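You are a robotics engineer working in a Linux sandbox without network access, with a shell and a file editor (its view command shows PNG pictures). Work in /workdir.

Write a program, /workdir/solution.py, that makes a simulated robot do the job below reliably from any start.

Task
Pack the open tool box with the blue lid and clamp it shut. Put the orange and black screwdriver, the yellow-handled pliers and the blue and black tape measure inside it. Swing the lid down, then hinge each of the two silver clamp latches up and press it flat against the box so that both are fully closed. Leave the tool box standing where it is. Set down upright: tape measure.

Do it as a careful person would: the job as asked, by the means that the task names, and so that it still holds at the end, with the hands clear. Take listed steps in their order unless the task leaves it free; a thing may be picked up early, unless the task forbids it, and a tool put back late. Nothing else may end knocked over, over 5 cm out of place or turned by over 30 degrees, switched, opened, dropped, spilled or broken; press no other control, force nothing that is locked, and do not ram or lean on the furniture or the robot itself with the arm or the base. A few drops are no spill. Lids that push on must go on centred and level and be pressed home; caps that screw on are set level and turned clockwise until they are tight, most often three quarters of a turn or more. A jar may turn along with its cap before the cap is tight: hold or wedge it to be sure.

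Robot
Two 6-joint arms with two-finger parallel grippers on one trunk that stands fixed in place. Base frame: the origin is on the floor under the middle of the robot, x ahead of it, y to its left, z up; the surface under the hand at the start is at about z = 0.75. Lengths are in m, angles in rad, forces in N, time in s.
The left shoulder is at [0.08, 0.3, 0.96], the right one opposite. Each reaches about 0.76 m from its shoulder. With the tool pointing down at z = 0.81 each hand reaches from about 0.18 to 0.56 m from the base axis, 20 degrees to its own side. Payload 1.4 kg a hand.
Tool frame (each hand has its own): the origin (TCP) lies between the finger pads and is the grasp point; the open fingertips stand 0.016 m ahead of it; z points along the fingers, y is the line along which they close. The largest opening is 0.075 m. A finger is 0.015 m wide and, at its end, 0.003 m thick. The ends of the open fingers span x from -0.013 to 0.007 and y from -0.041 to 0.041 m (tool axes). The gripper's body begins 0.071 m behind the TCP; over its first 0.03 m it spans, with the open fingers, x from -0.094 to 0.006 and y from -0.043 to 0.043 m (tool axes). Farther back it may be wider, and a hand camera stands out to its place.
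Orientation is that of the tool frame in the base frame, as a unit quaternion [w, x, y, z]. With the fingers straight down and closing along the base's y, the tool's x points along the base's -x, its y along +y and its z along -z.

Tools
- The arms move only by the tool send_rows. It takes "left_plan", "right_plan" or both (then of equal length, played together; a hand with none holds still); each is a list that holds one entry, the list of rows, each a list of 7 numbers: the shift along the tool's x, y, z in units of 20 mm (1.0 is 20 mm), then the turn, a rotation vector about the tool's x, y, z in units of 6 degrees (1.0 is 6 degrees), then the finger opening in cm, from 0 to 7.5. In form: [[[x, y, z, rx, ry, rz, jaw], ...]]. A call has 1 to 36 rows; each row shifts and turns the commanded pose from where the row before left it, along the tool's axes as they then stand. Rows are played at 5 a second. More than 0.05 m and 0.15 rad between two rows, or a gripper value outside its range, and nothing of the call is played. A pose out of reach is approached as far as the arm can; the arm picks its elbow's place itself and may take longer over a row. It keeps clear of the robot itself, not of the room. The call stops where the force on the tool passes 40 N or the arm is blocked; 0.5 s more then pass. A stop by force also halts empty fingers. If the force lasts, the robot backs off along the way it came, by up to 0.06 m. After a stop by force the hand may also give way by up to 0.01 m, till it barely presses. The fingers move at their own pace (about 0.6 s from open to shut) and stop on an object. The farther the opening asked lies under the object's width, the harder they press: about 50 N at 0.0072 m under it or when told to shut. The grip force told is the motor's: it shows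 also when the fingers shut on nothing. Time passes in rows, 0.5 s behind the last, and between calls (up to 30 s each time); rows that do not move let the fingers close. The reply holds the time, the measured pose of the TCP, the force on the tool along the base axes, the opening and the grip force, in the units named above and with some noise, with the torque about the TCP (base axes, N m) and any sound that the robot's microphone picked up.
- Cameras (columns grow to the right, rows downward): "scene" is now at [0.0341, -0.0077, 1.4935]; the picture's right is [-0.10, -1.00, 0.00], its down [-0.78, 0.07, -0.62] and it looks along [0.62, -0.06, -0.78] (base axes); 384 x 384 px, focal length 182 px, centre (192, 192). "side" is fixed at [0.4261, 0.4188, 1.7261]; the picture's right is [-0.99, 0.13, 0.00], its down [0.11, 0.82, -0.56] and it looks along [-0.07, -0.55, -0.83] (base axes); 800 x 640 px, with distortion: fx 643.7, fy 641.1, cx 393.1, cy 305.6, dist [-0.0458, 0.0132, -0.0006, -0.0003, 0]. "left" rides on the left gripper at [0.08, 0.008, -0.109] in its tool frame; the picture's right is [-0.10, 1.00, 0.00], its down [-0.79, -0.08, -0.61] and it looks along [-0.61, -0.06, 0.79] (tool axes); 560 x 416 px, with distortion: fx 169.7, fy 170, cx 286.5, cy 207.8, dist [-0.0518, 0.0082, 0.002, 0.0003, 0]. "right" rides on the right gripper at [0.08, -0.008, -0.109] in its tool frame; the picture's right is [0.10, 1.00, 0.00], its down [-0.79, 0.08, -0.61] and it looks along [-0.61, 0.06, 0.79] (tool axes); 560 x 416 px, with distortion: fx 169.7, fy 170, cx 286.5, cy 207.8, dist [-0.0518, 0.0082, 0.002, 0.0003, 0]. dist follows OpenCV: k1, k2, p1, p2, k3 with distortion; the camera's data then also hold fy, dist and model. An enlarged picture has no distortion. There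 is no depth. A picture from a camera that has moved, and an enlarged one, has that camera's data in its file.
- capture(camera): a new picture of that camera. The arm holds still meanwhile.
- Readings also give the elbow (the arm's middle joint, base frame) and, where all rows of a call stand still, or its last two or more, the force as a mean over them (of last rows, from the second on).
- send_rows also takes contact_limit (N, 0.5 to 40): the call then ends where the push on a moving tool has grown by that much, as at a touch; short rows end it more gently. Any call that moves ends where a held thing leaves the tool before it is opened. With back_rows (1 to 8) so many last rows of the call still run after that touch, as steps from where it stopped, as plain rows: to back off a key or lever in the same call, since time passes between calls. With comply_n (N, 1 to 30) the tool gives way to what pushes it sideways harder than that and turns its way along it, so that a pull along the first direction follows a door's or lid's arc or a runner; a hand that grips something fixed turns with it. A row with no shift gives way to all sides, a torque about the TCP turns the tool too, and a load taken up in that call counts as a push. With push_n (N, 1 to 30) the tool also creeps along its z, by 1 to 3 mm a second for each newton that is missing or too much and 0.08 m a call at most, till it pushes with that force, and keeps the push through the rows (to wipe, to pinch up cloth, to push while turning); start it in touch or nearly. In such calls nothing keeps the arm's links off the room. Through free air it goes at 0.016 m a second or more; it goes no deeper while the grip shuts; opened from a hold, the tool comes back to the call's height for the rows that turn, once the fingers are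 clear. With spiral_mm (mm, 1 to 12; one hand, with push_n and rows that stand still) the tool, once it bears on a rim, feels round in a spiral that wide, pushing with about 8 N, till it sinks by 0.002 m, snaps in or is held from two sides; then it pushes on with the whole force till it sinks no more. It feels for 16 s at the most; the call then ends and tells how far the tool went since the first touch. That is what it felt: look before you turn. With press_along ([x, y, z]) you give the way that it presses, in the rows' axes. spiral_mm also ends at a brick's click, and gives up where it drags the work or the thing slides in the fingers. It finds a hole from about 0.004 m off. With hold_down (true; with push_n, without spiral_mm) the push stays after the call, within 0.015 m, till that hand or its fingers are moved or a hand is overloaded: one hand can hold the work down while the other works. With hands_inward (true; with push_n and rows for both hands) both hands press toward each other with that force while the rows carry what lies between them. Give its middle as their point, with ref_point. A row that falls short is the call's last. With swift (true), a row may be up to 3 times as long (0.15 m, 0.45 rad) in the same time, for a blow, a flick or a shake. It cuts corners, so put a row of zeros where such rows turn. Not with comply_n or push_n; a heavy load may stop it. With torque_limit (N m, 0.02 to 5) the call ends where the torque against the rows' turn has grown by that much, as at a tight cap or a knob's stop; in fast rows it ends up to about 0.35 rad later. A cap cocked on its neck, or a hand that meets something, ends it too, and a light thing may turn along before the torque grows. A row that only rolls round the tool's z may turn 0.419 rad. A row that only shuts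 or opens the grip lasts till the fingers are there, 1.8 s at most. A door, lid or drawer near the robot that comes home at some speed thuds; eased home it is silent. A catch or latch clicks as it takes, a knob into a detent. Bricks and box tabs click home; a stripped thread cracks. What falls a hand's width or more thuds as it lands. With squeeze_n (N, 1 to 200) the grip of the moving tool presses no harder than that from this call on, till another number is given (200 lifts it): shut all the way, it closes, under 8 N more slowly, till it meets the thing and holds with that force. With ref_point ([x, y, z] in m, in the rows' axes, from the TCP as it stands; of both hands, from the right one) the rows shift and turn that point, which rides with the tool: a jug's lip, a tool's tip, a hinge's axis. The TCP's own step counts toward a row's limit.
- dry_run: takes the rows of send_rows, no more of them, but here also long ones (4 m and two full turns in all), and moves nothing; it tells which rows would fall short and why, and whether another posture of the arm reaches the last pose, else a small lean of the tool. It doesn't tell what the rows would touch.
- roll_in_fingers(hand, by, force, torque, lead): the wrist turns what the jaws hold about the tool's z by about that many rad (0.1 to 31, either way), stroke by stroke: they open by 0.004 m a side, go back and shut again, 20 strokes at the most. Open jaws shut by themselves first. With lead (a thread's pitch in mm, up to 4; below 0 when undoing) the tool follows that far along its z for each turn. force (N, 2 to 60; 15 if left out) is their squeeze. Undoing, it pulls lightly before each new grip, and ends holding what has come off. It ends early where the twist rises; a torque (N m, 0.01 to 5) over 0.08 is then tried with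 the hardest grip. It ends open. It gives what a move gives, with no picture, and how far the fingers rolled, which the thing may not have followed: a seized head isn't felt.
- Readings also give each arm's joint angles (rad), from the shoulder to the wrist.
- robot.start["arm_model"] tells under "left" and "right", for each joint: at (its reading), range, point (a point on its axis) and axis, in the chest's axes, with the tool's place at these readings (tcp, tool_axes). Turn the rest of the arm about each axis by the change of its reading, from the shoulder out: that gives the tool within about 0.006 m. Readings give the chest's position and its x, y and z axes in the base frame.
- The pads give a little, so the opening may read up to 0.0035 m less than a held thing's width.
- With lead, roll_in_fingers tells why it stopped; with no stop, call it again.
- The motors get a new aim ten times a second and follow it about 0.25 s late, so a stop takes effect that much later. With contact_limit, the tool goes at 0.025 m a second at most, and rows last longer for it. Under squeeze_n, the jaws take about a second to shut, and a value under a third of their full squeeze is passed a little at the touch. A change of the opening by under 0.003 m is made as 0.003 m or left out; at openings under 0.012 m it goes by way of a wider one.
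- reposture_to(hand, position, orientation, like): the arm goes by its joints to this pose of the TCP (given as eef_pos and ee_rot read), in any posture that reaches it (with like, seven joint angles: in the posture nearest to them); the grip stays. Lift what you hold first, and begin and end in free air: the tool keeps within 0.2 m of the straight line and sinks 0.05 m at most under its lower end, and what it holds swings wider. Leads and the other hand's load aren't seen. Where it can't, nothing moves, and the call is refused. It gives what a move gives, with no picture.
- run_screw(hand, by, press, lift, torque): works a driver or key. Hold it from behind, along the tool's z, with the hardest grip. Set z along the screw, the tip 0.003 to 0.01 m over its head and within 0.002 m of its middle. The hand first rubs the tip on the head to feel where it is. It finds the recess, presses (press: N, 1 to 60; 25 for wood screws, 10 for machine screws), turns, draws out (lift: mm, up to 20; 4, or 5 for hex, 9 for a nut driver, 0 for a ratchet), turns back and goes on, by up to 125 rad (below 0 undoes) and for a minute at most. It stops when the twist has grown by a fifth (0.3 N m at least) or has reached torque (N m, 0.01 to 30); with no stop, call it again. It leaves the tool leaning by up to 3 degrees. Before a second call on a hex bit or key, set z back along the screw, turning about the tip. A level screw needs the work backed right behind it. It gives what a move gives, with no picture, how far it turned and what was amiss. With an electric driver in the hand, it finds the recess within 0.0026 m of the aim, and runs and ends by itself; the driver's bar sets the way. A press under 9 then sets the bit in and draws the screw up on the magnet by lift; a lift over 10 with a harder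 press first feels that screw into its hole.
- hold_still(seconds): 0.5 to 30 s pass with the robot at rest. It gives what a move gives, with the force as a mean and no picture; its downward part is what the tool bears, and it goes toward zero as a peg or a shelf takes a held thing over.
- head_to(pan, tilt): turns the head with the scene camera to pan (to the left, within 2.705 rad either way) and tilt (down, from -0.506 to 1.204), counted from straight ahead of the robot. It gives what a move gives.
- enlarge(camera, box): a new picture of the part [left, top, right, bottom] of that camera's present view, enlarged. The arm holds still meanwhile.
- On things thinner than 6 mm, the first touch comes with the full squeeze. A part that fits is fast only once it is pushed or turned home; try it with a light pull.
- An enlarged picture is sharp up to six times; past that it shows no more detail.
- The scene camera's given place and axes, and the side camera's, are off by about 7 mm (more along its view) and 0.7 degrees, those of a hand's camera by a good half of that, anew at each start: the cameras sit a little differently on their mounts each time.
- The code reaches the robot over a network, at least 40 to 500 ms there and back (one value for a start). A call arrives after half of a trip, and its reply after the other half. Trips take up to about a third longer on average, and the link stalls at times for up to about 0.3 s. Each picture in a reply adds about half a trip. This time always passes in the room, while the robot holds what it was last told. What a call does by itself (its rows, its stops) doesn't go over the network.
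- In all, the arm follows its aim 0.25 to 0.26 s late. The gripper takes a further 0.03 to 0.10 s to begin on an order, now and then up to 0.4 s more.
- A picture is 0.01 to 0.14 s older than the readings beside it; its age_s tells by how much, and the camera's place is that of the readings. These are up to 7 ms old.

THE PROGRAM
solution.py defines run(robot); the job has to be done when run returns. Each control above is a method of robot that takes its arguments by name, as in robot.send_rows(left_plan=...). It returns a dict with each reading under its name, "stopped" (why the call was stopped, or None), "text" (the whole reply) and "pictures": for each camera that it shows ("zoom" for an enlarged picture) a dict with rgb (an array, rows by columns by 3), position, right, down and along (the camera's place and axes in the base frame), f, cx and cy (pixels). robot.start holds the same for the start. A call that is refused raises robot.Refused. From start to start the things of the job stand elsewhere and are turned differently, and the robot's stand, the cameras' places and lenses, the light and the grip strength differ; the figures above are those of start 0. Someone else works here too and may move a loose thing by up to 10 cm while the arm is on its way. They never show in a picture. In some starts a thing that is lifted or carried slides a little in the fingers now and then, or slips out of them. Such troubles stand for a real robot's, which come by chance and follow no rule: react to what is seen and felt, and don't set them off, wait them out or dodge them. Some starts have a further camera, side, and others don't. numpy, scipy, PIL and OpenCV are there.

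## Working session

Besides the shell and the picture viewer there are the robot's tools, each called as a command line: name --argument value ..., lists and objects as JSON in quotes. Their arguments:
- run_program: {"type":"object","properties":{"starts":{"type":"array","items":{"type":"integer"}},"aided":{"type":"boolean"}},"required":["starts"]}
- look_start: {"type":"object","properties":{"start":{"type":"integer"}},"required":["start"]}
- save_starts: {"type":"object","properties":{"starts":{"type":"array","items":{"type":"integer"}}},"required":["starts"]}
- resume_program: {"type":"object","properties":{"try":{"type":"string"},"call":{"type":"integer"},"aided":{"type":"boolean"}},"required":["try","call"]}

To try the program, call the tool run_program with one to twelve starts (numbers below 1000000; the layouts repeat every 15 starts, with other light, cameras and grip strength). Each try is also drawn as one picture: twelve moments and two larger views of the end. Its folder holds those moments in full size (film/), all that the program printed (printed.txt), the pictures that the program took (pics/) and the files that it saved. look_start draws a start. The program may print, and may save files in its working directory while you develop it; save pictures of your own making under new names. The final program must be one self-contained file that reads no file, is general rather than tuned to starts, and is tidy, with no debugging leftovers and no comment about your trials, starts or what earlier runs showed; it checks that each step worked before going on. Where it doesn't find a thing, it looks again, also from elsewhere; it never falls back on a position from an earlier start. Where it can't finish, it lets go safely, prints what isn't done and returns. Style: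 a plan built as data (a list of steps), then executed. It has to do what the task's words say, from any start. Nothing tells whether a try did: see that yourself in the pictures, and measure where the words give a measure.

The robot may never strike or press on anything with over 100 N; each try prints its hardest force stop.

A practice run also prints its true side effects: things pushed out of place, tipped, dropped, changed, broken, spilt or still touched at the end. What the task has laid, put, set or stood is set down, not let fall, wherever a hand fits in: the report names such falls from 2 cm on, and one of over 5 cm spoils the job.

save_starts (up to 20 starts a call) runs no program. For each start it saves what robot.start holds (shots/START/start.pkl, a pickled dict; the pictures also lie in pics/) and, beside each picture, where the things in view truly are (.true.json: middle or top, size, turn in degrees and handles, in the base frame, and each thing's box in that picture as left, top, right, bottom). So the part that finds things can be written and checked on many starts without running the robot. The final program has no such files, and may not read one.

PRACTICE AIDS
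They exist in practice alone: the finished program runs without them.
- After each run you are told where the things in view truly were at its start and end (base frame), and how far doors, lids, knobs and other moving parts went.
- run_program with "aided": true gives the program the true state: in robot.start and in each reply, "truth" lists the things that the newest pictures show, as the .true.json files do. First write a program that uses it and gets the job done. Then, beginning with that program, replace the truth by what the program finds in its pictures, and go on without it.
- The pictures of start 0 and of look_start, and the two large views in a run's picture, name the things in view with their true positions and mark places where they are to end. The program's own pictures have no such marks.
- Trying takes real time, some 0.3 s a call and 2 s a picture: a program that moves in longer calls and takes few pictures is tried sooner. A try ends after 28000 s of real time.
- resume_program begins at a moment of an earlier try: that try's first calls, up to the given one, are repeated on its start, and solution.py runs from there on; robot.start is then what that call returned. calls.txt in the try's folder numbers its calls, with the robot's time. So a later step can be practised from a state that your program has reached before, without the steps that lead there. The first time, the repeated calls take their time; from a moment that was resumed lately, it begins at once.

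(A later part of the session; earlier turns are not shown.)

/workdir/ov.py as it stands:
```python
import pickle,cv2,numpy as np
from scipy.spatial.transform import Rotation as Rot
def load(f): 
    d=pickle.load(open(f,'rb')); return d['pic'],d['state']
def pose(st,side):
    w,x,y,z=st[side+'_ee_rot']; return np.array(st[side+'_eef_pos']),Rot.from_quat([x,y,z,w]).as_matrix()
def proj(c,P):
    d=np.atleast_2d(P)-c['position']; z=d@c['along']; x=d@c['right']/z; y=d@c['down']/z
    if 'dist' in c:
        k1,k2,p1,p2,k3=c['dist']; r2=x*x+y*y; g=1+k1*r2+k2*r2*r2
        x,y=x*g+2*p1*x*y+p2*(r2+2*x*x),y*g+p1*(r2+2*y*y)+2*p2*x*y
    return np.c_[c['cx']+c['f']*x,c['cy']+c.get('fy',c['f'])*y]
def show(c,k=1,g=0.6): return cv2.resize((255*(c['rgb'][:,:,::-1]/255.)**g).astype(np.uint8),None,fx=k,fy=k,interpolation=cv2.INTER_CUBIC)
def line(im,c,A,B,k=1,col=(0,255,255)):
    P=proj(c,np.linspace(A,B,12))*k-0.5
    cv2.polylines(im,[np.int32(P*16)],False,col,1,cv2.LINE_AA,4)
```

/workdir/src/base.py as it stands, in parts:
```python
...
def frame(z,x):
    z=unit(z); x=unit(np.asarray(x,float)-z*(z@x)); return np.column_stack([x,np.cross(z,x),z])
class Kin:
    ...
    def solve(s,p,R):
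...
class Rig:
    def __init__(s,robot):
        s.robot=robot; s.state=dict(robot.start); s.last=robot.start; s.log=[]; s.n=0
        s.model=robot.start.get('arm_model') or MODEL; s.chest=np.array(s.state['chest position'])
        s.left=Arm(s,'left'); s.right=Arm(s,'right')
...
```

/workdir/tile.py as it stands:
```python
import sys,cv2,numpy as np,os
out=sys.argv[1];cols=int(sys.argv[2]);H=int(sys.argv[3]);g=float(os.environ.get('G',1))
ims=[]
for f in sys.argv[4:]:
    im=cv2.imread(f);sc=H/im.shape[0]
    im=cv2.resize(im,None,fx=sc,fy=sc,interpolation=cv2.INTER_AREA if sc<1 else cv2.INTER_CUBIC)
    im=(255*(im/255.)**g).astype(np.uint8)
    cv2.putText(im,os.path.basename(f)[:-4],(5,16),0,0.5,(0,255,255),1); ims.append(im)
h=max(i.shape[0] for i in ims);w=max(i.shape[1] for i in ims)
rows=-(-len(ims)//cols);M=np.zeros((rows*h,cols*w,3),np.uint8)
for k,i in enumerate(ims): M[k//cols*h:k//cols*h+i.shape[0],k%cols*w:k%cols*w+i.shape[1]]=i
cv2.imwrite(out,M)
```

View /workdir/v/a.png

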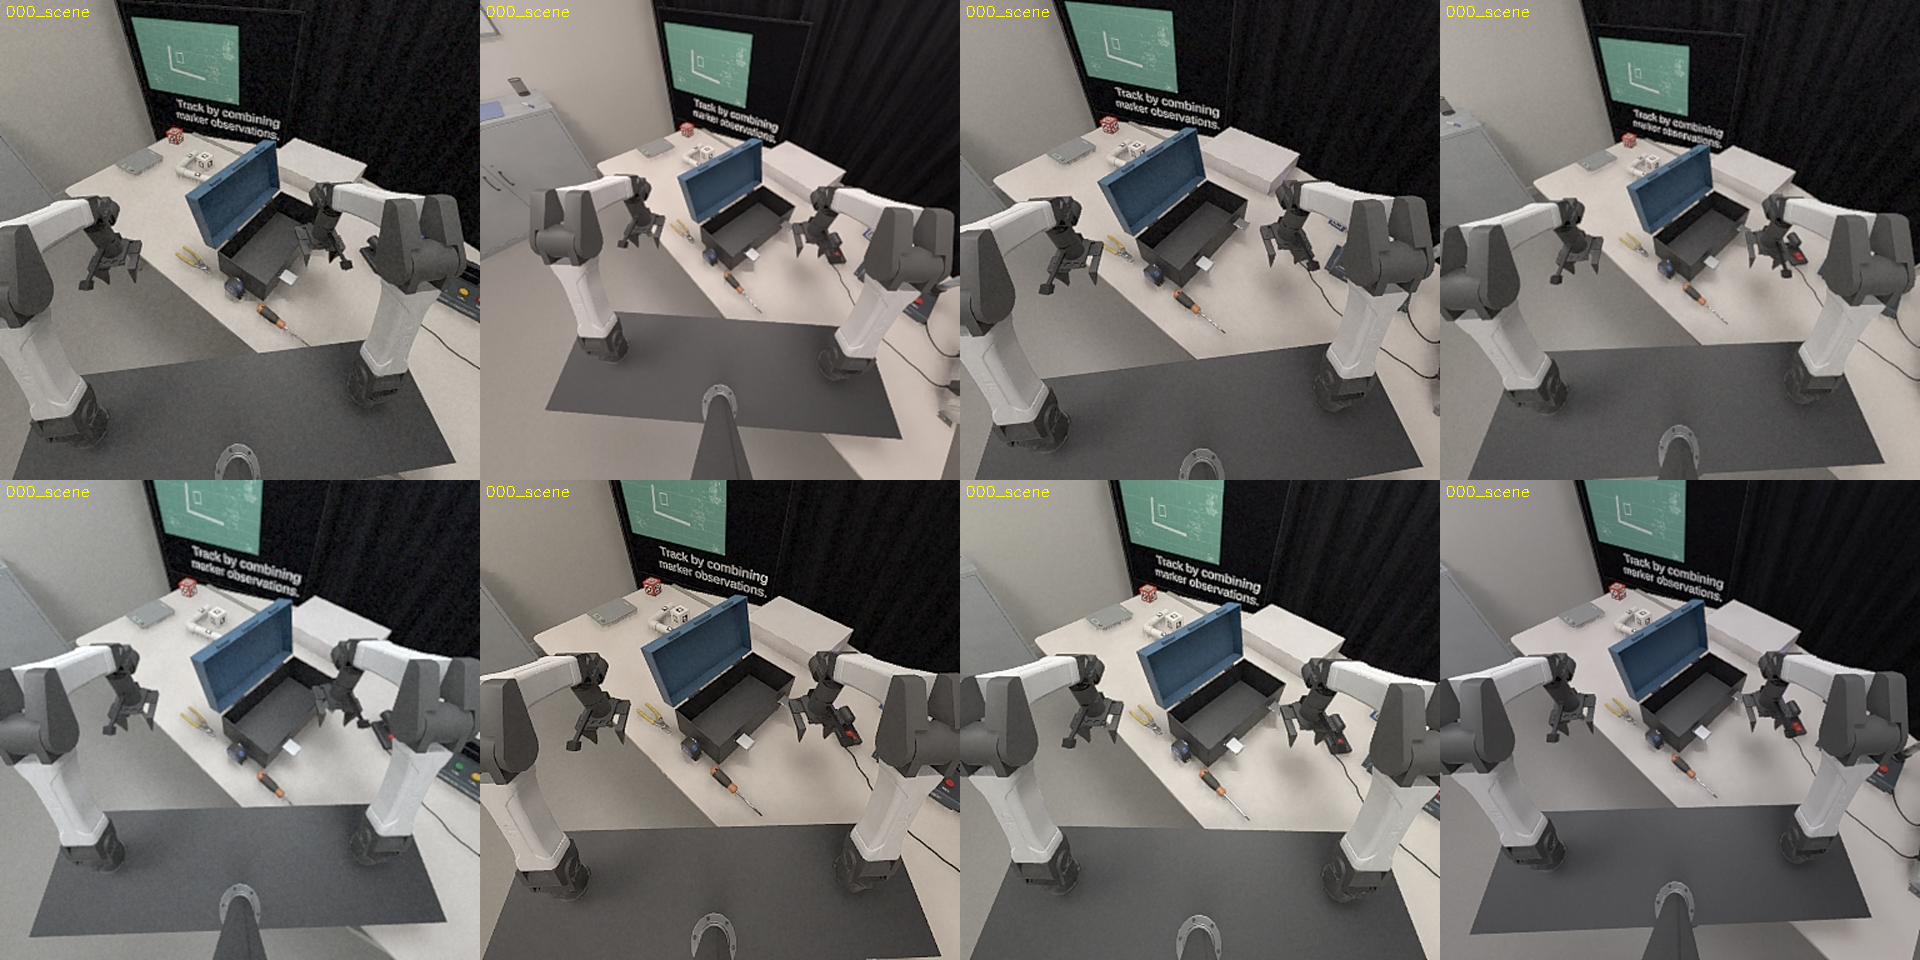

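```bash
cd /workdir && cat > rect.py <<'E'
import numpy as np,cv2
from ov import *
def rect(c,o,ex,ey,xr,yr,k=4,g=0.6,step=10):
    xs=np.arange(xr[0]*k,xr[1]*k)/k; ys=np.arange(yr[1]*k,yr[0]*k,-1)/k
    X,Y=np.meshgrid(xs,ys); P=np.array(o)+(X.reshape(-1,1)*ex+Y.reshape(-1,1)*ey)/1e3
    uv=(proj(c,P)-.5).astype(np.float32).reshape(*X.shape,2)
    im=cv2.remap(show(c,1,g),uv[...,0],uv[...,1],cv2.INTER_CUBIC); o2=im.copy()
    for x in range(-500,500,step):
        if xr[0]<=x<xr[1]:
            i=int((x-xr[0])*k); cv2.line(o2,(i,0),(i,len(ys)),(0,0,255) if x%50==0 else (255,255,0),1)
            if x%(2*step)==0: cv2.putText(im,str(x),(i+1,12),0,.4,(0,0,255));cv2.putText(o2,str(x),(i+1,12),0,.4,(0,0,255))
        if yr[0]<=x<yr[1]:
            j=int((yr[1]-x)*k); cv2.line(o2,(0,j),(len(xs),j),(0,0,255) if x%50==0 else (255,255,0),1)
            if x%(2*step)==0: cv2.putText(im,str(x),(1,j-1),0,.4,(0,0,255));cv2.putText(o2,str(x),(1,j-1),0,.4,(0,0,255))
    return cv2.addWeighted(im,.7,o2,.3,0)
def stack(ims,cols):
    h=max(i.shape[0] for i in ims);w=max(i.shape[1] for i in ims); M=np.zeros((-(-len(ims)//cols)*h,cols*w,3),np.uint8)
    for k,i in enumerate(ims): M[k//cols*h:k//cols*h+i.shape[0],k%cols*w:k%cols*w+i.shape[1]]=i
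    return M
E
python3 - <<'E'
from rect import *
R='runs/014_start4/'; u=np.array([.7071,-.7071,0]); v=np.array([.7071,.7071,0]); z=np.array([0,0,1.])
ims=[rect(load(R+'side_cross.pkl')[0],[.283,-.071,.7655],-v,u,(-120,120),(-50,50)),
 rect(load(R+'side_pliers.pkl')[0],[.56,.217,.758],-v,u,(-120,120),(-50,50)),
 rect(load(R+'scene_cross.pkl')[0],[.283,-.071,.7655],-v,u,(-120,120),(-50,50)),
 rect(load(R+'scene_pliers.pkl')[0],[.56,.217,.758],-v,u,(-120,120),(-50,50)),
 np.hstack([rect(load(R+'side_tape.pkl')[0],[.424,.071,.79],-v,u,(-60,60),(-50,50)),rect(load(R+'tp.pkl')[0],np.array([.424,.071,.75])-.016*u,-v,z,(-60,60),(-15,85))]),
 np.hstack([rect(load(R+'side_left.pkl')[0],[.433,-.087,.835],-v,u,(-40,80),(-50,50)),rect(load(R+'scene_left.pkl')[0],[.433,-.087,.835],-v,u,(-40,80),(-50,50))])]
cv2.imwrite('v/a.png',stack(ims,2))
E
```

```text
(no output)
```

View /workdir/v/a.png

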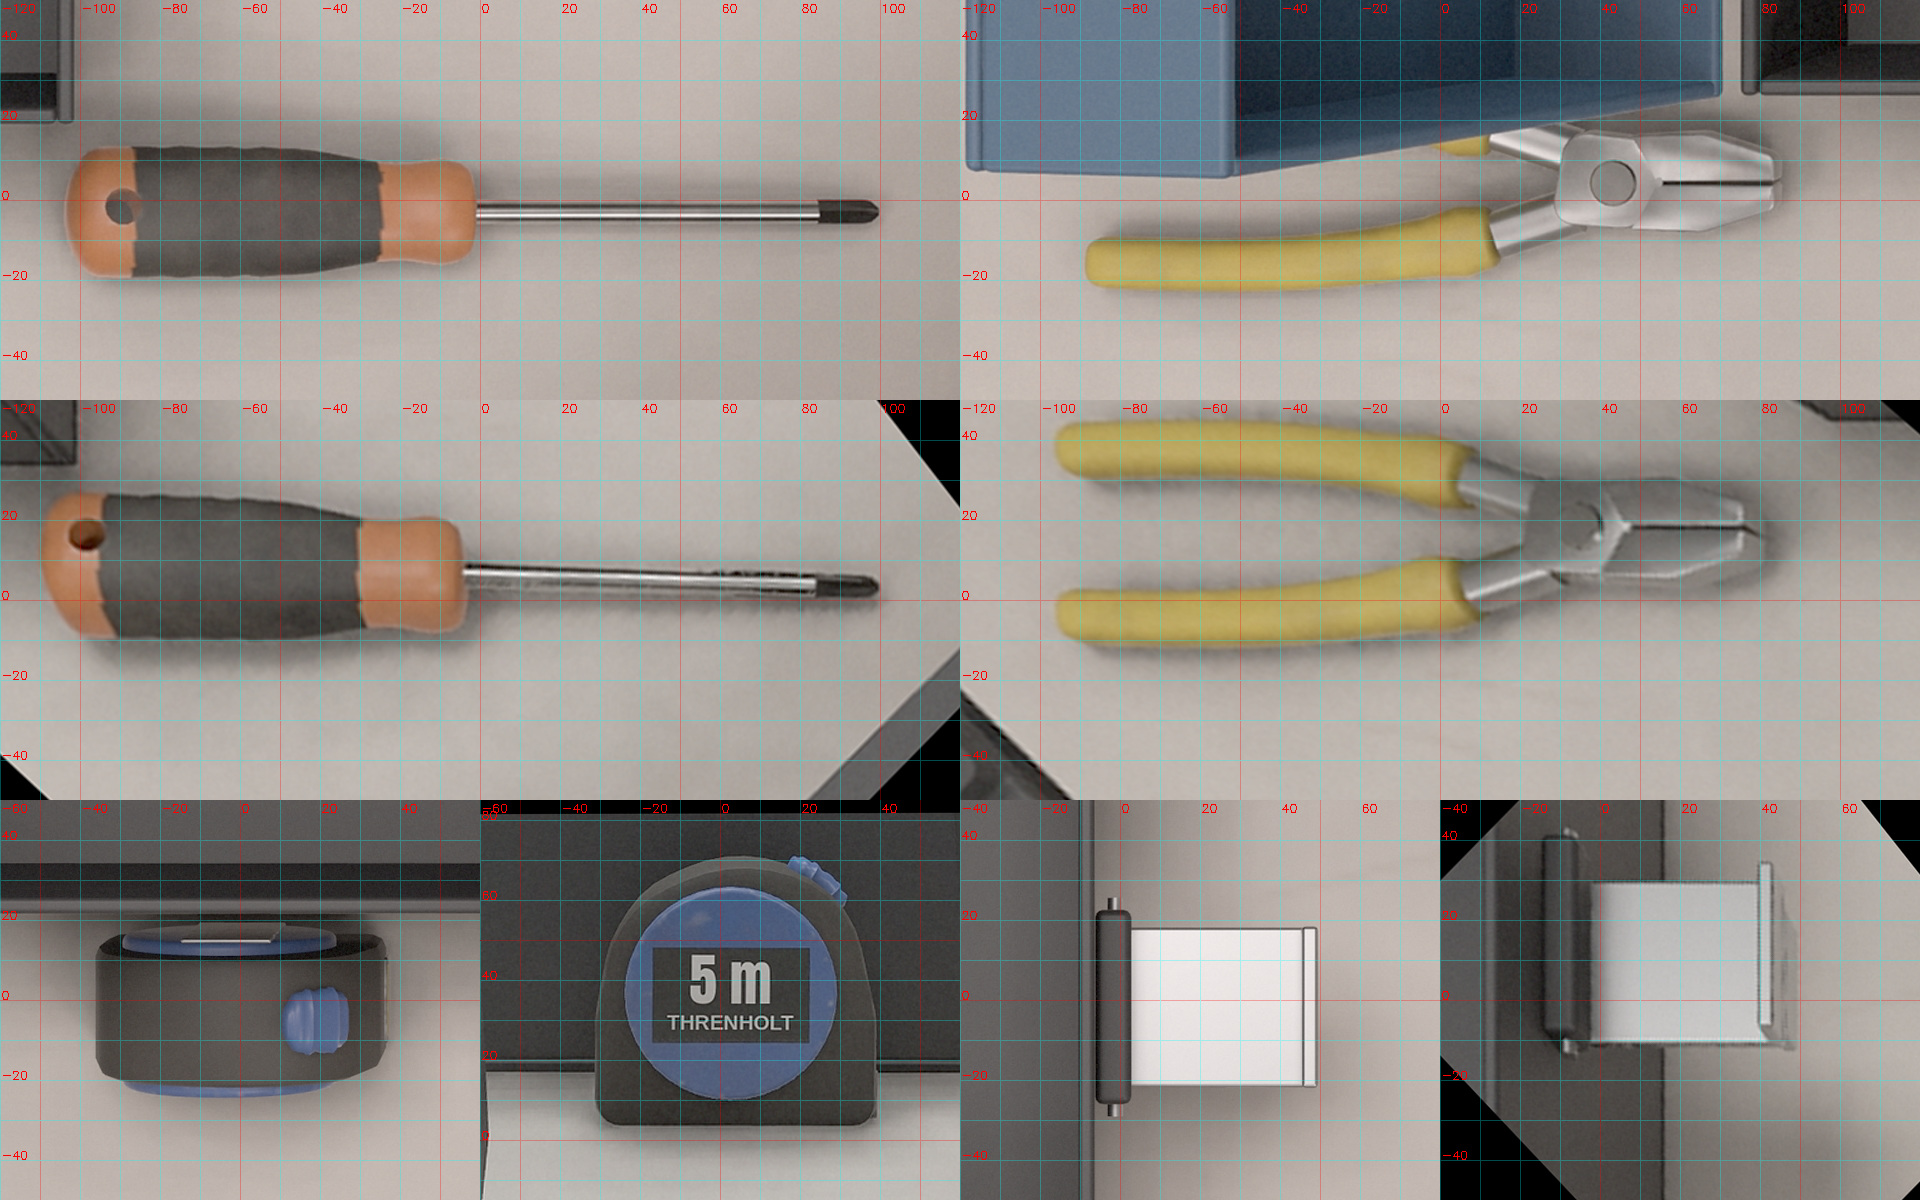

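```bash
cd /workdir && python3 - <<'E'
import pickle,glob,json,numpy as np,cv2
from ov import *
np.set_printoptions(precision=2,suppress=True,linewidth=200)
u=np.array([.7071,-.7071,0]); v=np.array([.7071,.7071,0]); z=np.array([0,0,1.])
out={}
for f in sorted(glob.glob('shots/*/start.pkl')):
    s=pickle.load(open(f,'rb')); c=s['pictures']['scene']; im=c['rgb'].astype(float)
    W={}
    for cam in('scene','left','right'):
        I=s['pictures'][cam]['rgb'].reshape(-1,3).astype(float); l=I.mean(1); lo,hi=np.percentile(l,[85,97]); W[cam]=np.median(I[(l>=lo)&(l<=hi)],0)
    print(f.split('/')[1],W['scene'],W['left'],W['right'],round(c['f']))
E
G=0.7 python3 tile.py v/a.png 3 416 shots/{0,3,6}/pics/*left.png shots/{0,3,6}/pics/*right.png runs/006_start1/h{0,1,2}.png
```

```text
0 [169. 160. 149.] [109.  97.  90.] [187. 167. 149.] 182
1 [177. 160. 151.] [186. 170. 157.] [185. 170. 158.] 150
10 [150. 142. 129.] [169. 155. 137.] [151. 143. 127.] 180
1001 [195. 183. 170.] [207. 189. 177.] [205. 190. 173.] 164
11 [149. 148. 145.] [174. 164. 155.] [163. 156. 149.] 148
12 [146. 140. 135.] [139. 134. 129.] [141. 137. 135.] 196
13 [145. 136. 125.] [166. 154. 144.] [166. 156. 147.] 151
14 [191. 174. 165.] [172. 157. 154.] [191. 179. 173.] 197
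15 [229. 215. 206.] [161. 151. 145.] [178. 158. 146.] 184
16 [157. 149. 143.] [157. 150. 143.] [147. 141. 135.] 188
17 [143. 143. 144.] [157. 148. 142.] [145. 133. 127.] 152
18 [192. 176. 156.] [205. 192. 177.] [183. 168. 149.] 154
19 [157. 147. 138.] [163. 152. 141.] [180. 167. 157.] 181
2 [181. 172. 164.] [187. 181. 175.] [215. 207. 199.] 174
20 [164. 157. 151.] [144. 134. 126.] [155. 150. 147.] 153
20002 [168. 163. 163.] [167. 169. 173.] [154. 145. 143.] 191
21 [161. 152. 145.] [140. 138. 137.] [154. 140. 133.] 163
22 [193. 185. 172.] [209. 203. 190.] [216. 202. 186.] 191
23 [155. 147. 144.] [172. 168. 166.] [173. 163. 159.] 171
24 [139. 132. 128.] [153. 147. 141.] [178. 169. 160.] 162
25 [155. 147. 142.] [156. 148. 142.] [151. 134. 125.] 151
26 [173. 158. 145.] [159. 144. 135.] [169. 154. 142.] 150
27 [141. 135. 131.] [187. 170. 158.] [176. 166. 159.] 151
28 [156. 144. 129.] [166. 158. 146.] [169. 160. 150.] 158
29 [169. 157. 145.] [178. 165. 149.] [176. 163. 146.] 176
3 [163. 152. 145.] [136. 128. 121.] [152. 150. 145.] 192
300003 [158. 147. 134.] [184. 169. 154.] [181. 162. 148.] 174
4 [147. 138. 131.] [157. 151. 145.] [154. 144. 134.] 189
400004 [180. 169. 156.] [155. 150. 142.] [177. 174. 167.] 166
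5 [166. 156. 148.] [166. 154. 138.] [161. 153. 144.] 166
6 [184. 183. 179.] [167. 160. 153.] [245.  236.5 224. ] 181
7 [164. 151. 138.] [171. 159. 149.] [175. 160. 150.] 195
8 [171. 164. 156.] [183. 174. 166.] [178. 168. 160.] 175
9 [174. 160. 150.] [150. 140. 132.] [164. 159. 154.] 182
999999 [151. 144. 141.] [154. 140. 136.] [161. 145. 136.] 176
```

View /workdir/v/a.png

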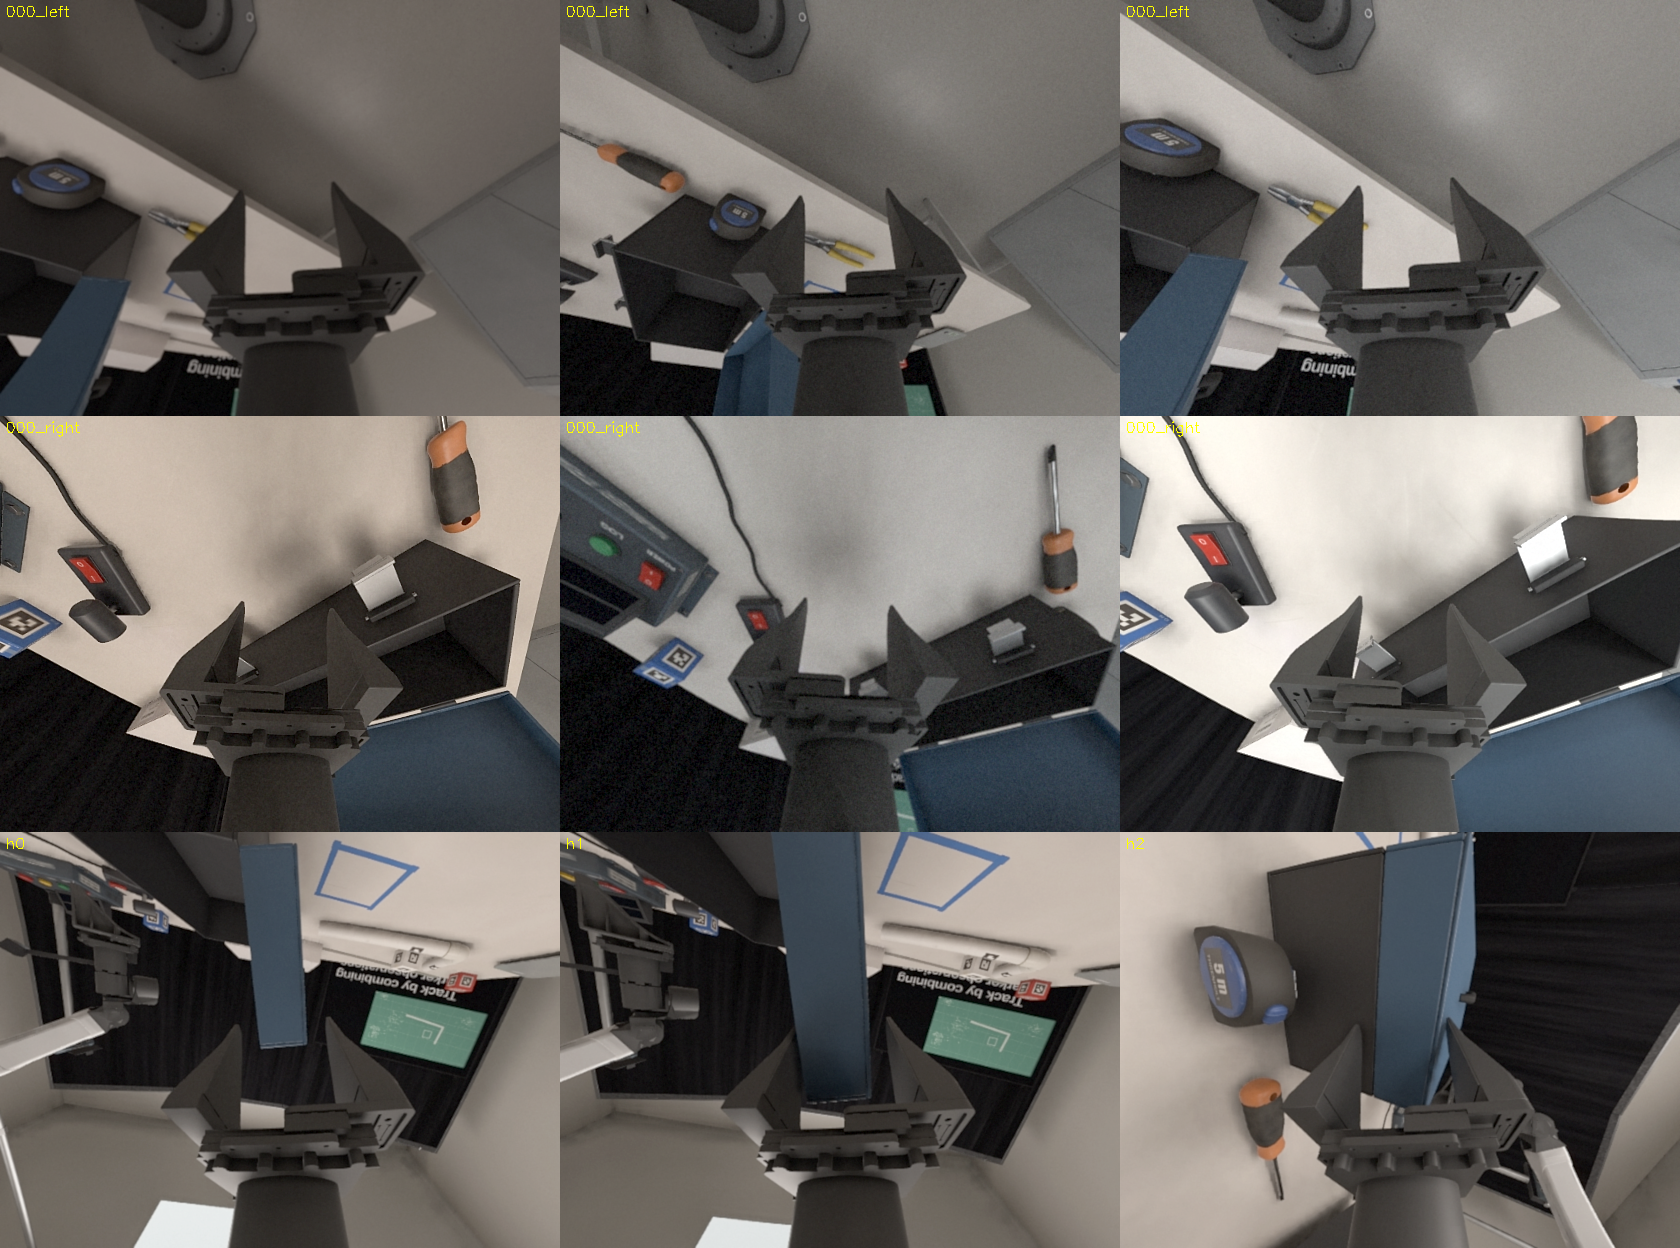

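```bash
cd /workdir && mkdir -p parts && cat > parts/10_geometry.py <<'E'
import cv2
import numpy as np
from scipy.spatial import ConvexHull
from scipy.spatial.transform import Rotation

X, Y, Z = np.eye(3)
DEG = np.pi / 180


# ---------------------------------------------------------------------------------------------
# Geometry. A pose is a 4 x 4 matrix; most helpers also take stacks of poses.
# ---------------------------------------------------------------------------------------------

def unit(v):
    return v / np.linalg.norm(v, axis=-1, keepdims=True)


def wrap(angle):
    return (angle + np.pi) % (2 * np.pi) - np.pi


def pose(position, axes=np.eye(3)):
    position, axes = np.asarray(position, float), np.asarray(axes, float)
    result = np.zeros(np.broadcast_shapes(position.shape[:-1], axes.shape[:-2]) + (4, 4))
    result[..., :3, :3], result[..., :3, 3], result[..., 3, 3] = axes, position, 1
    return result


def shift(x=0.0, y=0.0, z=0.0):
    return pose(np.stack(np.broadcast_arrays(x, y, z), axis=-1))


def turn(axis, angle=1.0):
    return pose(np.zeros(3), Rotation.from_rotvec(np.multiply.outer(angle, axis)).as_matrix())


def facing(position, z, x):
    """The pose whose z axis is z and whose x axis comes closest to x."""
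    z = unit(z)
    y = unit(np.cross(z, x))
    return pose(position, np.column_stack([np.cross(y, z), y, z]))


def inverse(frame):
    axes = np.swapaxes(frame[..., :3, :3], -1, -2)
    return pose(-(axes @ frame[..., :3, 3:])[..., 0], axes)


def carry(frame, points):
    """Points of a frame, in the coordinates that the frame is given in."""
    return np.atleast_2d(points) @ np.swapaxes(frame[..., :3, :3], -1, -2) + frame[..., None, :3, 3]


def moved(frame, by):
    return pose(by) @ frame


def difference(start, end):
    """The shift and the rotation vector that lead from one pose to the other."""
    return end[:3, 3] - start[:3, 3], Rotation.from_matrix(end[:3, :3] @ start[:3, :3].T).as_rotvec()


def nudged(frame, by, spin):
    """The pose shifted, and turned about its own origin."""
    return pose(frame[..., :3, 3] + by, Rotation.from_rotvec(spin).as_matrix() @ frame[..., :3, :3])


def between(start, end, step, angle):
    """Evenly spaced poses after start up to end, at most a step and an angle apart."""
    by, spin = difference(start, end)
    count = max(1, int(np.ceil(max(np.linalg.norm(by) / step, np.linalg.norm(spin) / angle))))
    share = np.arange(1, count + 1)[:, None] / count
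    return nudged(start, share * by, share * spin)


def heading(frame):
    return np.arctan2(frame[..., 1, 0], frame[..., 0, 0])


class Solid:
    """A convex part of one colour. Without a colour it only hides what lies behind it."""

    def __init__(self, corners, colour=None):
        hull = ConvexHull(corners)
        self.corners, self.colour, self.planes = hull.points[hull.vertices], colour, hull.equations
        edges = [(*np.delete(hull.simplices[face], k), face, other)
                 for face, others in enumerate(hull.neighbors) for k, other in enumerate(others)
                 if other > face and self.planes[face, :3] @ self.planes[other, :3] < 0.99999]
        self.edge_ends = hull.points[np.array(edges)[:, :2]]
        self.edge_faces = np.array(edges)[:, 2:]
        self.planes_once = self.planes[np.unique(self.planes.round(6), axis=0, return_index=True)[1]]

    def placed(self, frame):
        return Solid(carry(frame, self.corners), self.colour)

    def outline(self, eye, spacing):
        """Points on the outline as seen from the eye, a given angle apart, with their edges' ways."""
        front = self.planes @ np.append(eye, 1) > 0
        ends = self.edge_ends[front[self.edge_faces[:, 0]] != front[self.edge_faces[:, 1]]]
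        rays = unit(ends - eye)
        spans = np.linalg.norm(rays[:, 1] - rays[:, 0], axis=1)
        marks = np.arange(spacing / 2, spans.sum(), spacing)
        edge = np.searchsorted(spans.cumsum(), marks)
        share = (spans.cumsum()[edge] - marks) / spans[edge]
        first, way = ends[edge, 0], ends[edge, 1] - ends[edge, 0]
        outward = np.cross(first - eye, way)
        side = np.sign(np.sum(outward * (first - self.corners.mean(axis=0)), axis=1, keepdims=True))
        return first + share[:, None] * way, unit(way) * side

    def entry(self, eye, points):
        """Where the rays from the eye through the points enter the solid (1 at the point itself)."""
        height = self.planes_once @ np.append(eye, 1)
        rate = (points - eye) @ self.planes_once[:, :3].T + 1e-12
        crossing = -height / rate
        enter = np.where(rate < 0, crossing, -np.inf).max(axis=1)
        leave = np.where(rate > 0, crossing, np.inf).min(axis=1)
        return np.where((enter < leave) & (leave > 0), enter, np.inf)


def block(xs, ys, zs, colour=None):
    return Solid([(x, y, z) for x in xs for y in ys for z in zs], colour)


def rod(sections, colour=None):
    """A round part along x, from sections (x, y, z, radius)."""
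    around = np.linspace(0, 2 * np.pi, 12, endpoint=False)
    return Solid([(x, y + r * np.cos(a), z + r * np.sin(a)) for x, y, z, r in sections for a in around], colour)


def slab(profile, ys, colour=None):
    """A profile of points (x, z) drawn out along y."""
    return Solid([(x, y, z) for x, z in profile for y in ys], colour)


def arc(x, z, radius, first=0, last=360):
    return [(x + radius * np.cos(a), z + radius * np.sin(a)) for a in np.arange(first, last + 1, 20) * DEG]
E
cat > parts/30_vision.py <<'E'


# ---------------------------------------------------------------------------------------------
# Vision: the outlines of coloured models are fitted to the edges in a picture.
# ---------------------------------------------------------------------------------------------

def ramp(value, low, high):
    return np.clip((value - low) / (high - low), 0, 1)


class Picture:
    """A picture with its camera, and maps of how far each pixel has each colour."""

    def __init__(self, data, camera=None):
        axes = np.column_stack([data[key] for key in ('right', 'down', 'along')])
        self.camera = facing(data['position'], axes[:, 2], axes[:, 0]) if camera is None else camera
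        self.focal = np.array([data['f'], data.get('fy', data['f'])])
        self.centre = np.array([data['cx'], data['cy']]) - 0.5
        self.distortion = np.array(data.get('dist', np.zeros(5)), float)
        self.size = np.array(data['rgb'].shape[1::-1])
        rgb = cv2.GaussianBlur(np.asarray(data['rgb'], np.float32), (0, 0), 0.7)
        light = rgb.mean(axis=2)
        greyish = np.ptp(rgb, axis=2) < 0.3 * light
        self.rgb = rgb / np.median(rgb[greyish & (light >= np.percentile(light[greyish], 85))], axis=0)
        red, green, blue = np.moveaxis(np.log(self.rgb + 0.06), 2, 0)
        light = self.rgb.mean(axis=2)
        bluish, warm = ramp(blue - red, 0.15, 0.4), ramp(red - blue, 0.25, 0.55) * ramp(light, 0.1, 0.25)
        plain, reddish = (1 - bluish) * (1 - warm), ramp(red - green, 0.2, 0.35)
        self.maps = {'blue': bluish,
                     'azure': bluish * ramp(2 * (blue - green) - (green - red), 0.15, 0.35),
                     'yellow': warm * (1 - reddish),
                     'orange': warm * reddish * ramp(green - blue, 0.05, 0.2),
                     'dark': plain * ramp(light, 0.55, 0.3),
                     'light': plain * ramp(light, 0.3, 0.55)}

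    @property
    def eye(self):
        return self.camera[:3, 3]

    def pixels(self, points):
        """Where points of the room show. Points far out of view get a pixel outside the picture."""
        x, y, z = np.moveaxis((points - self.eye) @ self.camera[:3, :3], -1, 0)
        hidden = 2.4 * z < np.hypot(x, y) + 0.01
        x, y = x / np.where(hidden, 1, z), y / np.where(hidden, 1, z)
        k1, k2, p1, p2, k3 = self.distortion
        r2 = x * x + y * y
        gain = 1 + r2 * (k1 + r2 * (k2 + r2 * k3))
        bent = np.stack([x * gain + 2 * p1 * x * y + p2 * (r2 + 2 * x * x),
                         y * gain + 2 * p2 * x * y + p1 * (r2 + 2 * y * y)], axis=-1)
        return np.where(hidden[..., None], -1e4, self.centre + self.focal * bent)

    def points_at(self, pixels, height):
        """The points at a given height that show at these pixels."""
        flat = cv2.undistortPoints(((pixels - self.centre) / self.focal)[:, None], np.eye(3), self.distortion)
        rays = np.column_stack([flat[:, 0], np.ones(len(pixels))]) @ self.camera[:3, :3].T
        return self.eye + rays * (height - self.eye[2]) / np.minimum(rays[:, 2:], -1e-3)

    def shows(self, pixels):
        return np.all((pixels > 3) & (pixels < self.size - 4), axis=-1)

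    @staticmethod
    def read(image, pixels):
        return cv2.remap(image, pixels.astype(np.float32), None, cv2.INTER_LINEAR, borderMode=cv2.BORDER_REPLICATE)

    def edges(self, pixels, normals, colour, reach):
        """How far along each normal the colour ends, and how clear that edge is (0 to 1)."""
        gap = 5
        offsets = np.arange(-2 * reach - gap, 2 * reach + gap + 1) / 2
        track = pixels[:, None] + offsets[:, None] * normals[:, None]
        share, rgb = self.read(self.maps[colour], track), np.sqrt(self.read(self.rgb, track))
        ending = np.clip(share[:, :-2 * gap] - share[:, 2 * gap:], 0, 1)
        contrast = np.linalg.norm(rgb[:, gap + 1:1 - gap] - rgb[:, gap - 1:-1 - gap], axis=2)
        offsets = offsets[gap:-gap]
        merit = ending * contrast * np.exp(-0.7 * (offsets / reach) ** 2)
        best = merit.argmax(axis=1)
        peak = (np.abs(np.arange(len(offsets)) - best[:, None]) <= 2) * merit ** 2 + 1e-15
        return peak @ offsets / peak.sum(axis=1), ending[np.arange(len(best)), best]


def visible_outline(picture, solids, frame, screens, spacing):
    """Yields (solid, points, ways) for the stretches of a model's outline that the camera sees."""
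    eye = carry(inverse(frame), picture.eye)[0]
    for solid in solids:
        if solid.colour is None:
            continue
        points, ways = solid.outline(eye, spacing)
        seen = picture.shows(picture.pixels(carry(frame, points)))
        beyond = points + 1.5 / picture.focal[0] * np.cross(points - eye, ways)
        for other in solids:
            if other is not solid:
                seen &= other.entry(eye, beyond) > (1e9 if other.colour == solid.colour else 0.97)
        for screen in screens:
            seen &= screen.entry(picture.eye, carry(frame, points)) > 1
        if seen.any():
            yield solid, points[seen], ways[seen]


class Fit:
    """A model's pose, fitted to the edges in a picture.

    slack: how far the pose may be off, as shifts along and turns about the room's axes; the turns
    go about the pivot. support: the share of the model's visible outline that the picture bears out.
    """

    def __init__(self, picture, solids, guess, slack, screens=(), pivot=None, reach=0.02):
        self.pose, self.support, self.count = guess, 0.0, 0
        middle = carry(guess, np.vstack([solid.corners for solid in solids]))
        distance = np.linalg.norm(middle - picture.eye, axis=1).mean()
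        spacing = np.clip(np.ptp(middle, axis=0).max() / distance / 40, 2 / picture.focal[0], 0.03)
        widest = max(reach / distance * picture.focal[0], 3)
        about = pose(guess[:3, 3] if pivot is None else pivot)
        slack, amounts = np.array(slack, float), np.zeros(6)
        for span in np.geomspace(widest, 3, 7).round().astype(int):
            matches = self.match(picture, solids, screens, spacing, span)
            if len(matches) < 8:
                self.support = 0.0
                return
            points, normals, goals, clarity = matches[:, :3], matches[:, 3:5], matches[:, 5], matches[:, 6]
            for _ in range(3):
                trials = (amounts + np.vstack([np.zeros(6), 1e-3 * np.eye(6)])) * slack
                poses = nudged(about, trials[:, :3], trials[:, 3:]) @ inverse(about) @ guess
                misses = np.sum(picture.pixels(carry(poses, points)) * normals, axis=2) - goals
                slopes, miss = (misses[1:] - misses[0]).T / 1e-3, misses[0]
                scale = span / 3
                weight = clarity / (1 + (miss / scale) ** 2) ** 2 / scale ** 2 * (np.abs(slopes).max(axis=1) < 1e3)
                amounts -= np.linalg.solve(slopes.T * weight @ slopes + 4 * np.eye(6),
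                                           slopes.T @ (weight * miss) + 4 * amounts)
            self.pose = nudged(about, *np.split(amounts * slack, 2)) @ inverse(about) @ guess
            self.count = len(miss)
            self.support = np.mean((np.abs(miss) < max(1.5, 0.0015 / distance * picture.focal[0])) & (clarity > 0.3))

    def match(self, picture, solids, screens, spacing, span):
        """Rows of: outline point, its normal in the picture, the edge's place along it, its clarity."""
        rows = [np.zeros((0, 7))]
        for solid, points, ways in visible_outline(picture, solids, self.pose, screens, spacing):
            pixels = picture.pixels(carry(self.pose, points))
            along = unit(picture.pixels(carry(self.pose, points + 1e-5 * ways)) - pixels + 1e-12)
            normals = along[:, ::-1] * [-1, 1]
            offsets, clarity = picture.edges(pixels, normals, solid.colour, span)
            rows.append(np.column_stack([points, normals, np.sum(pixels * normals, axis=1) + offsets, clarity]))
        return np.vstack(rows)
E
cat > parts/20_models.py <<'E'


# ---------------------------------------------------------------------------------------------
# Shapes. Each thing has its origin on the surface that it rests on, x along it and z up.
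# ---------------------------------------------------------------------------------------------

TABLE = 0.75

# The tool box: x along it, y from the latches to the hinge.
BOX_X, BOX_Y, RIM, WALL = 0.2, 0.1, 0.123, 0.004
LID_THICK, LID_OPEN = 0.042, 105 * DEG
LATCH_X, LATCH_OPEN = 0.112, 90 * DEG


def lid_frame(angle):
    """On the hinge; the lid lies along -y, and z points out of its top."""
    return shift(0, 0.102, 0.124) @ turn(-X, angle)


def latch_frame(side, angle):
    """On a latch's pin; the latch lies along z, and y points to its inner face."""
    return shift(side * LATCH_X, -0.105, 0.091) @ turn(X, angle)


BODY = block((-BOX_X, BOX_X), (-BOX_Y, BOX_Y), (0, RIM), 'dark')
LID = block((-BOX_X, BOX_X), (-0.202, -0.002), (0, LID_THICK), 'blue')
LATCH = block((-0.02, 0.02), (-0.011, -0.008), (0.004, 0.05), 'light')


def tool_box(lid, latches):
    return [BODY, LID.placed(lid_frame(lid))] + [LATCH.placed(latch_frame(side, angle))
                                                  for side, angle in zip((-1, 1), latches)]


SCREWDRIVER = [rod([(x, 0, 0.0155, r) for x, r in sections], colour) for colour, sections in (
    ('orange', [(-0.051, 0.007), (-0.048, 0.013), (-0.042, 0.016), (-0.034, 0.0163)]),
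    ('dark', [(-0.034, 0.0163), (0.002, 0.0163), (0.027, 0.0128)]),
    ('orange', [(0.027, 0.0125), (0.045, 0.013), (0.051, 0.009)]),
    (None, [(0.051, 0.003), (0.152, 0.003)]))]

PLIERS = [rod([(x, side * y, 0.008, r) for x, y, r in sections], 'yellow') for side in (-1, 1) for sections in (
    [(-0.088, 0.0195, 0.005), (-0.084, 0.0195, 0.0065), (-0.04, 0.0195, 0.0068)],
    [(-0.04, 0.0195, 0.0068), (-0.005, 0.015, 0.007), (0.012, 0.0125, 0.0075)])] + [
    block((0.014, 0.085), (-0.012, 0.012), (0.002, 0.013))]

TAPE = [slab([(-0.035, 0), (0.035, 0), (0.036, 0.02), *arc(0, 0.033, 0.034, 0, 180)], (-0.016, 0.016), 'dark'),
        slab(arc(0, 0.033, 0.0265), (-0.0185, -0.016), 'azure'),
        slab(arc(0, 0.033, 0.0265), (0.016, 0.0185), 'azure'),
        block((-0.008, 0.008), (-0.008, 0.008), (0.034, 0.038), 'azure').placed(shift(z=0.033) @ turn(Y, 36 * DEG))]


def fingers(opening):
    """The two fingers in the tool frame: wedges, straight on the camera's side and slanted on the other."""
    shape = [(0.006, 0, 0.016), (-0.006, 0, 0.016), (0.006, 0.002, 0.016), (-0.006, 0.002, 0.016),
             (0.006, 0, -0.039), (0.006, 0.022, -0.039), (-0.055, 0, -0.039), (-0.055, 0.022, -0.039)]
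    return [Solid([(x, side * (opening / 2 + y), z) for x, y, z in shape], 'dark') for side in (-1, 1)]
E
cat > dev.py <<'E'
import pickle,glob,json,sys,time
for _f in ('10_geometry','20_models','30_vision'): exec(open('/workdir/parts/%s.py'%_f).read())
from rect import stack
np.set_printoptions(precision=4,suppress=True,linewidth=200)
def load(f):
    d=pickle.load(open(f,'rb')); return d['pic'],d['state']
def tool(st,side):
    w,x,y,z=st[side+'_ee_rot']; return pose(st[side+'_eef_pos'],Rotation.from_quat([x,y,z,w]).as_matrix())
def canvas(pic,k=2,g=.6): return cv2.resize((255*np.clip(pic.rgb[:,:,::-1]*.75,0,1)**g).astype(np.uint8),None,fx=k,fy=k,interpolation=cv2.INTER_CUBIC)
def draw(im,pic,solids,frame,k=2,col=(0,255,255),screens=()):
    for s,p,w in visible_outline(pic,solids,frame,screens,3/pic.focal[0]):
        for q in (pic.pixels(carry(frame,p))+.5)*k-.5: cv2.circle(im,(int(q[0]*16),int(q[1]*16)),14,col,-1,cv2.LINE_AA,4)
    return im
def planar(x,y,yaw,z=TABLE): return shift(x,y,z)@turn(Z,yaw*DEG)
def dd(a,b):
    s,r=difference(a,b); return 'mm %s deg %s'%((s*1e3).round(1),(r/DEG).round(1))
E
cat > t.py <<'E'
from dev import *
B=planar(.587,-.092,-45); ims=[]
for f,k in(('runs/014_start4/side_box.pkl',1.2),('runs/014_start4/scene_box.pkl',2),('runs/006_start1/h0.pkl',1.7),('runs/006_start1/h3.pkl',1.7)):
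    d,st=load(f); P=Picture(d); M=tool_box(0 if 'h3' in f else LID_OPEN,(LATCH_OPEN,)*2)
    t=time.time(); F=Fit(P,M,B,[.01,.01,.01,.05,.05,.05],pivot=P.eye,reach=.03); print(f,F.support,F.count,dd(B,F.pose),time.time()-t)
    im=canvas(P,k); draw(im,P,M,B,k,(0,0,255)); draw(im,P,M,F.pose,k); ims.append(im)
    if 'h' in f[-7:]: draw(im,P,fingers(st['left_opening']),tool(st,'left'),k,(0,255,0))
cv2.imwrite('v/a.png',stack(ims,2))
E
python3 t.py
```

```text
runs/014_start4/side_box.pkl 0.6742081447963801 221 mm [-1.   2.7  3.1] deg [ 0.   0.2 -0. ] 0.025781631469726562
runs/014_start4/scene_box.pkl 0.7102272727272727 176 mm [ 6.7 -2.1  9.5] deg [-0.1 -0.2 -0. ] 0.021831512451171875
runs/006_start1/h0.pkl 0.21359223300970873 103 mm [-4.5 -0.8  7.6] deg [-1.6  0.8  0.1] 0.01698160171508789
runs/006_start1/h3.pkl 0.18543046357615894 151 mm [ -6.9 -18.8  16.4] deg [-1.4 -1.4 -1.9] 0.01792168617248535
```

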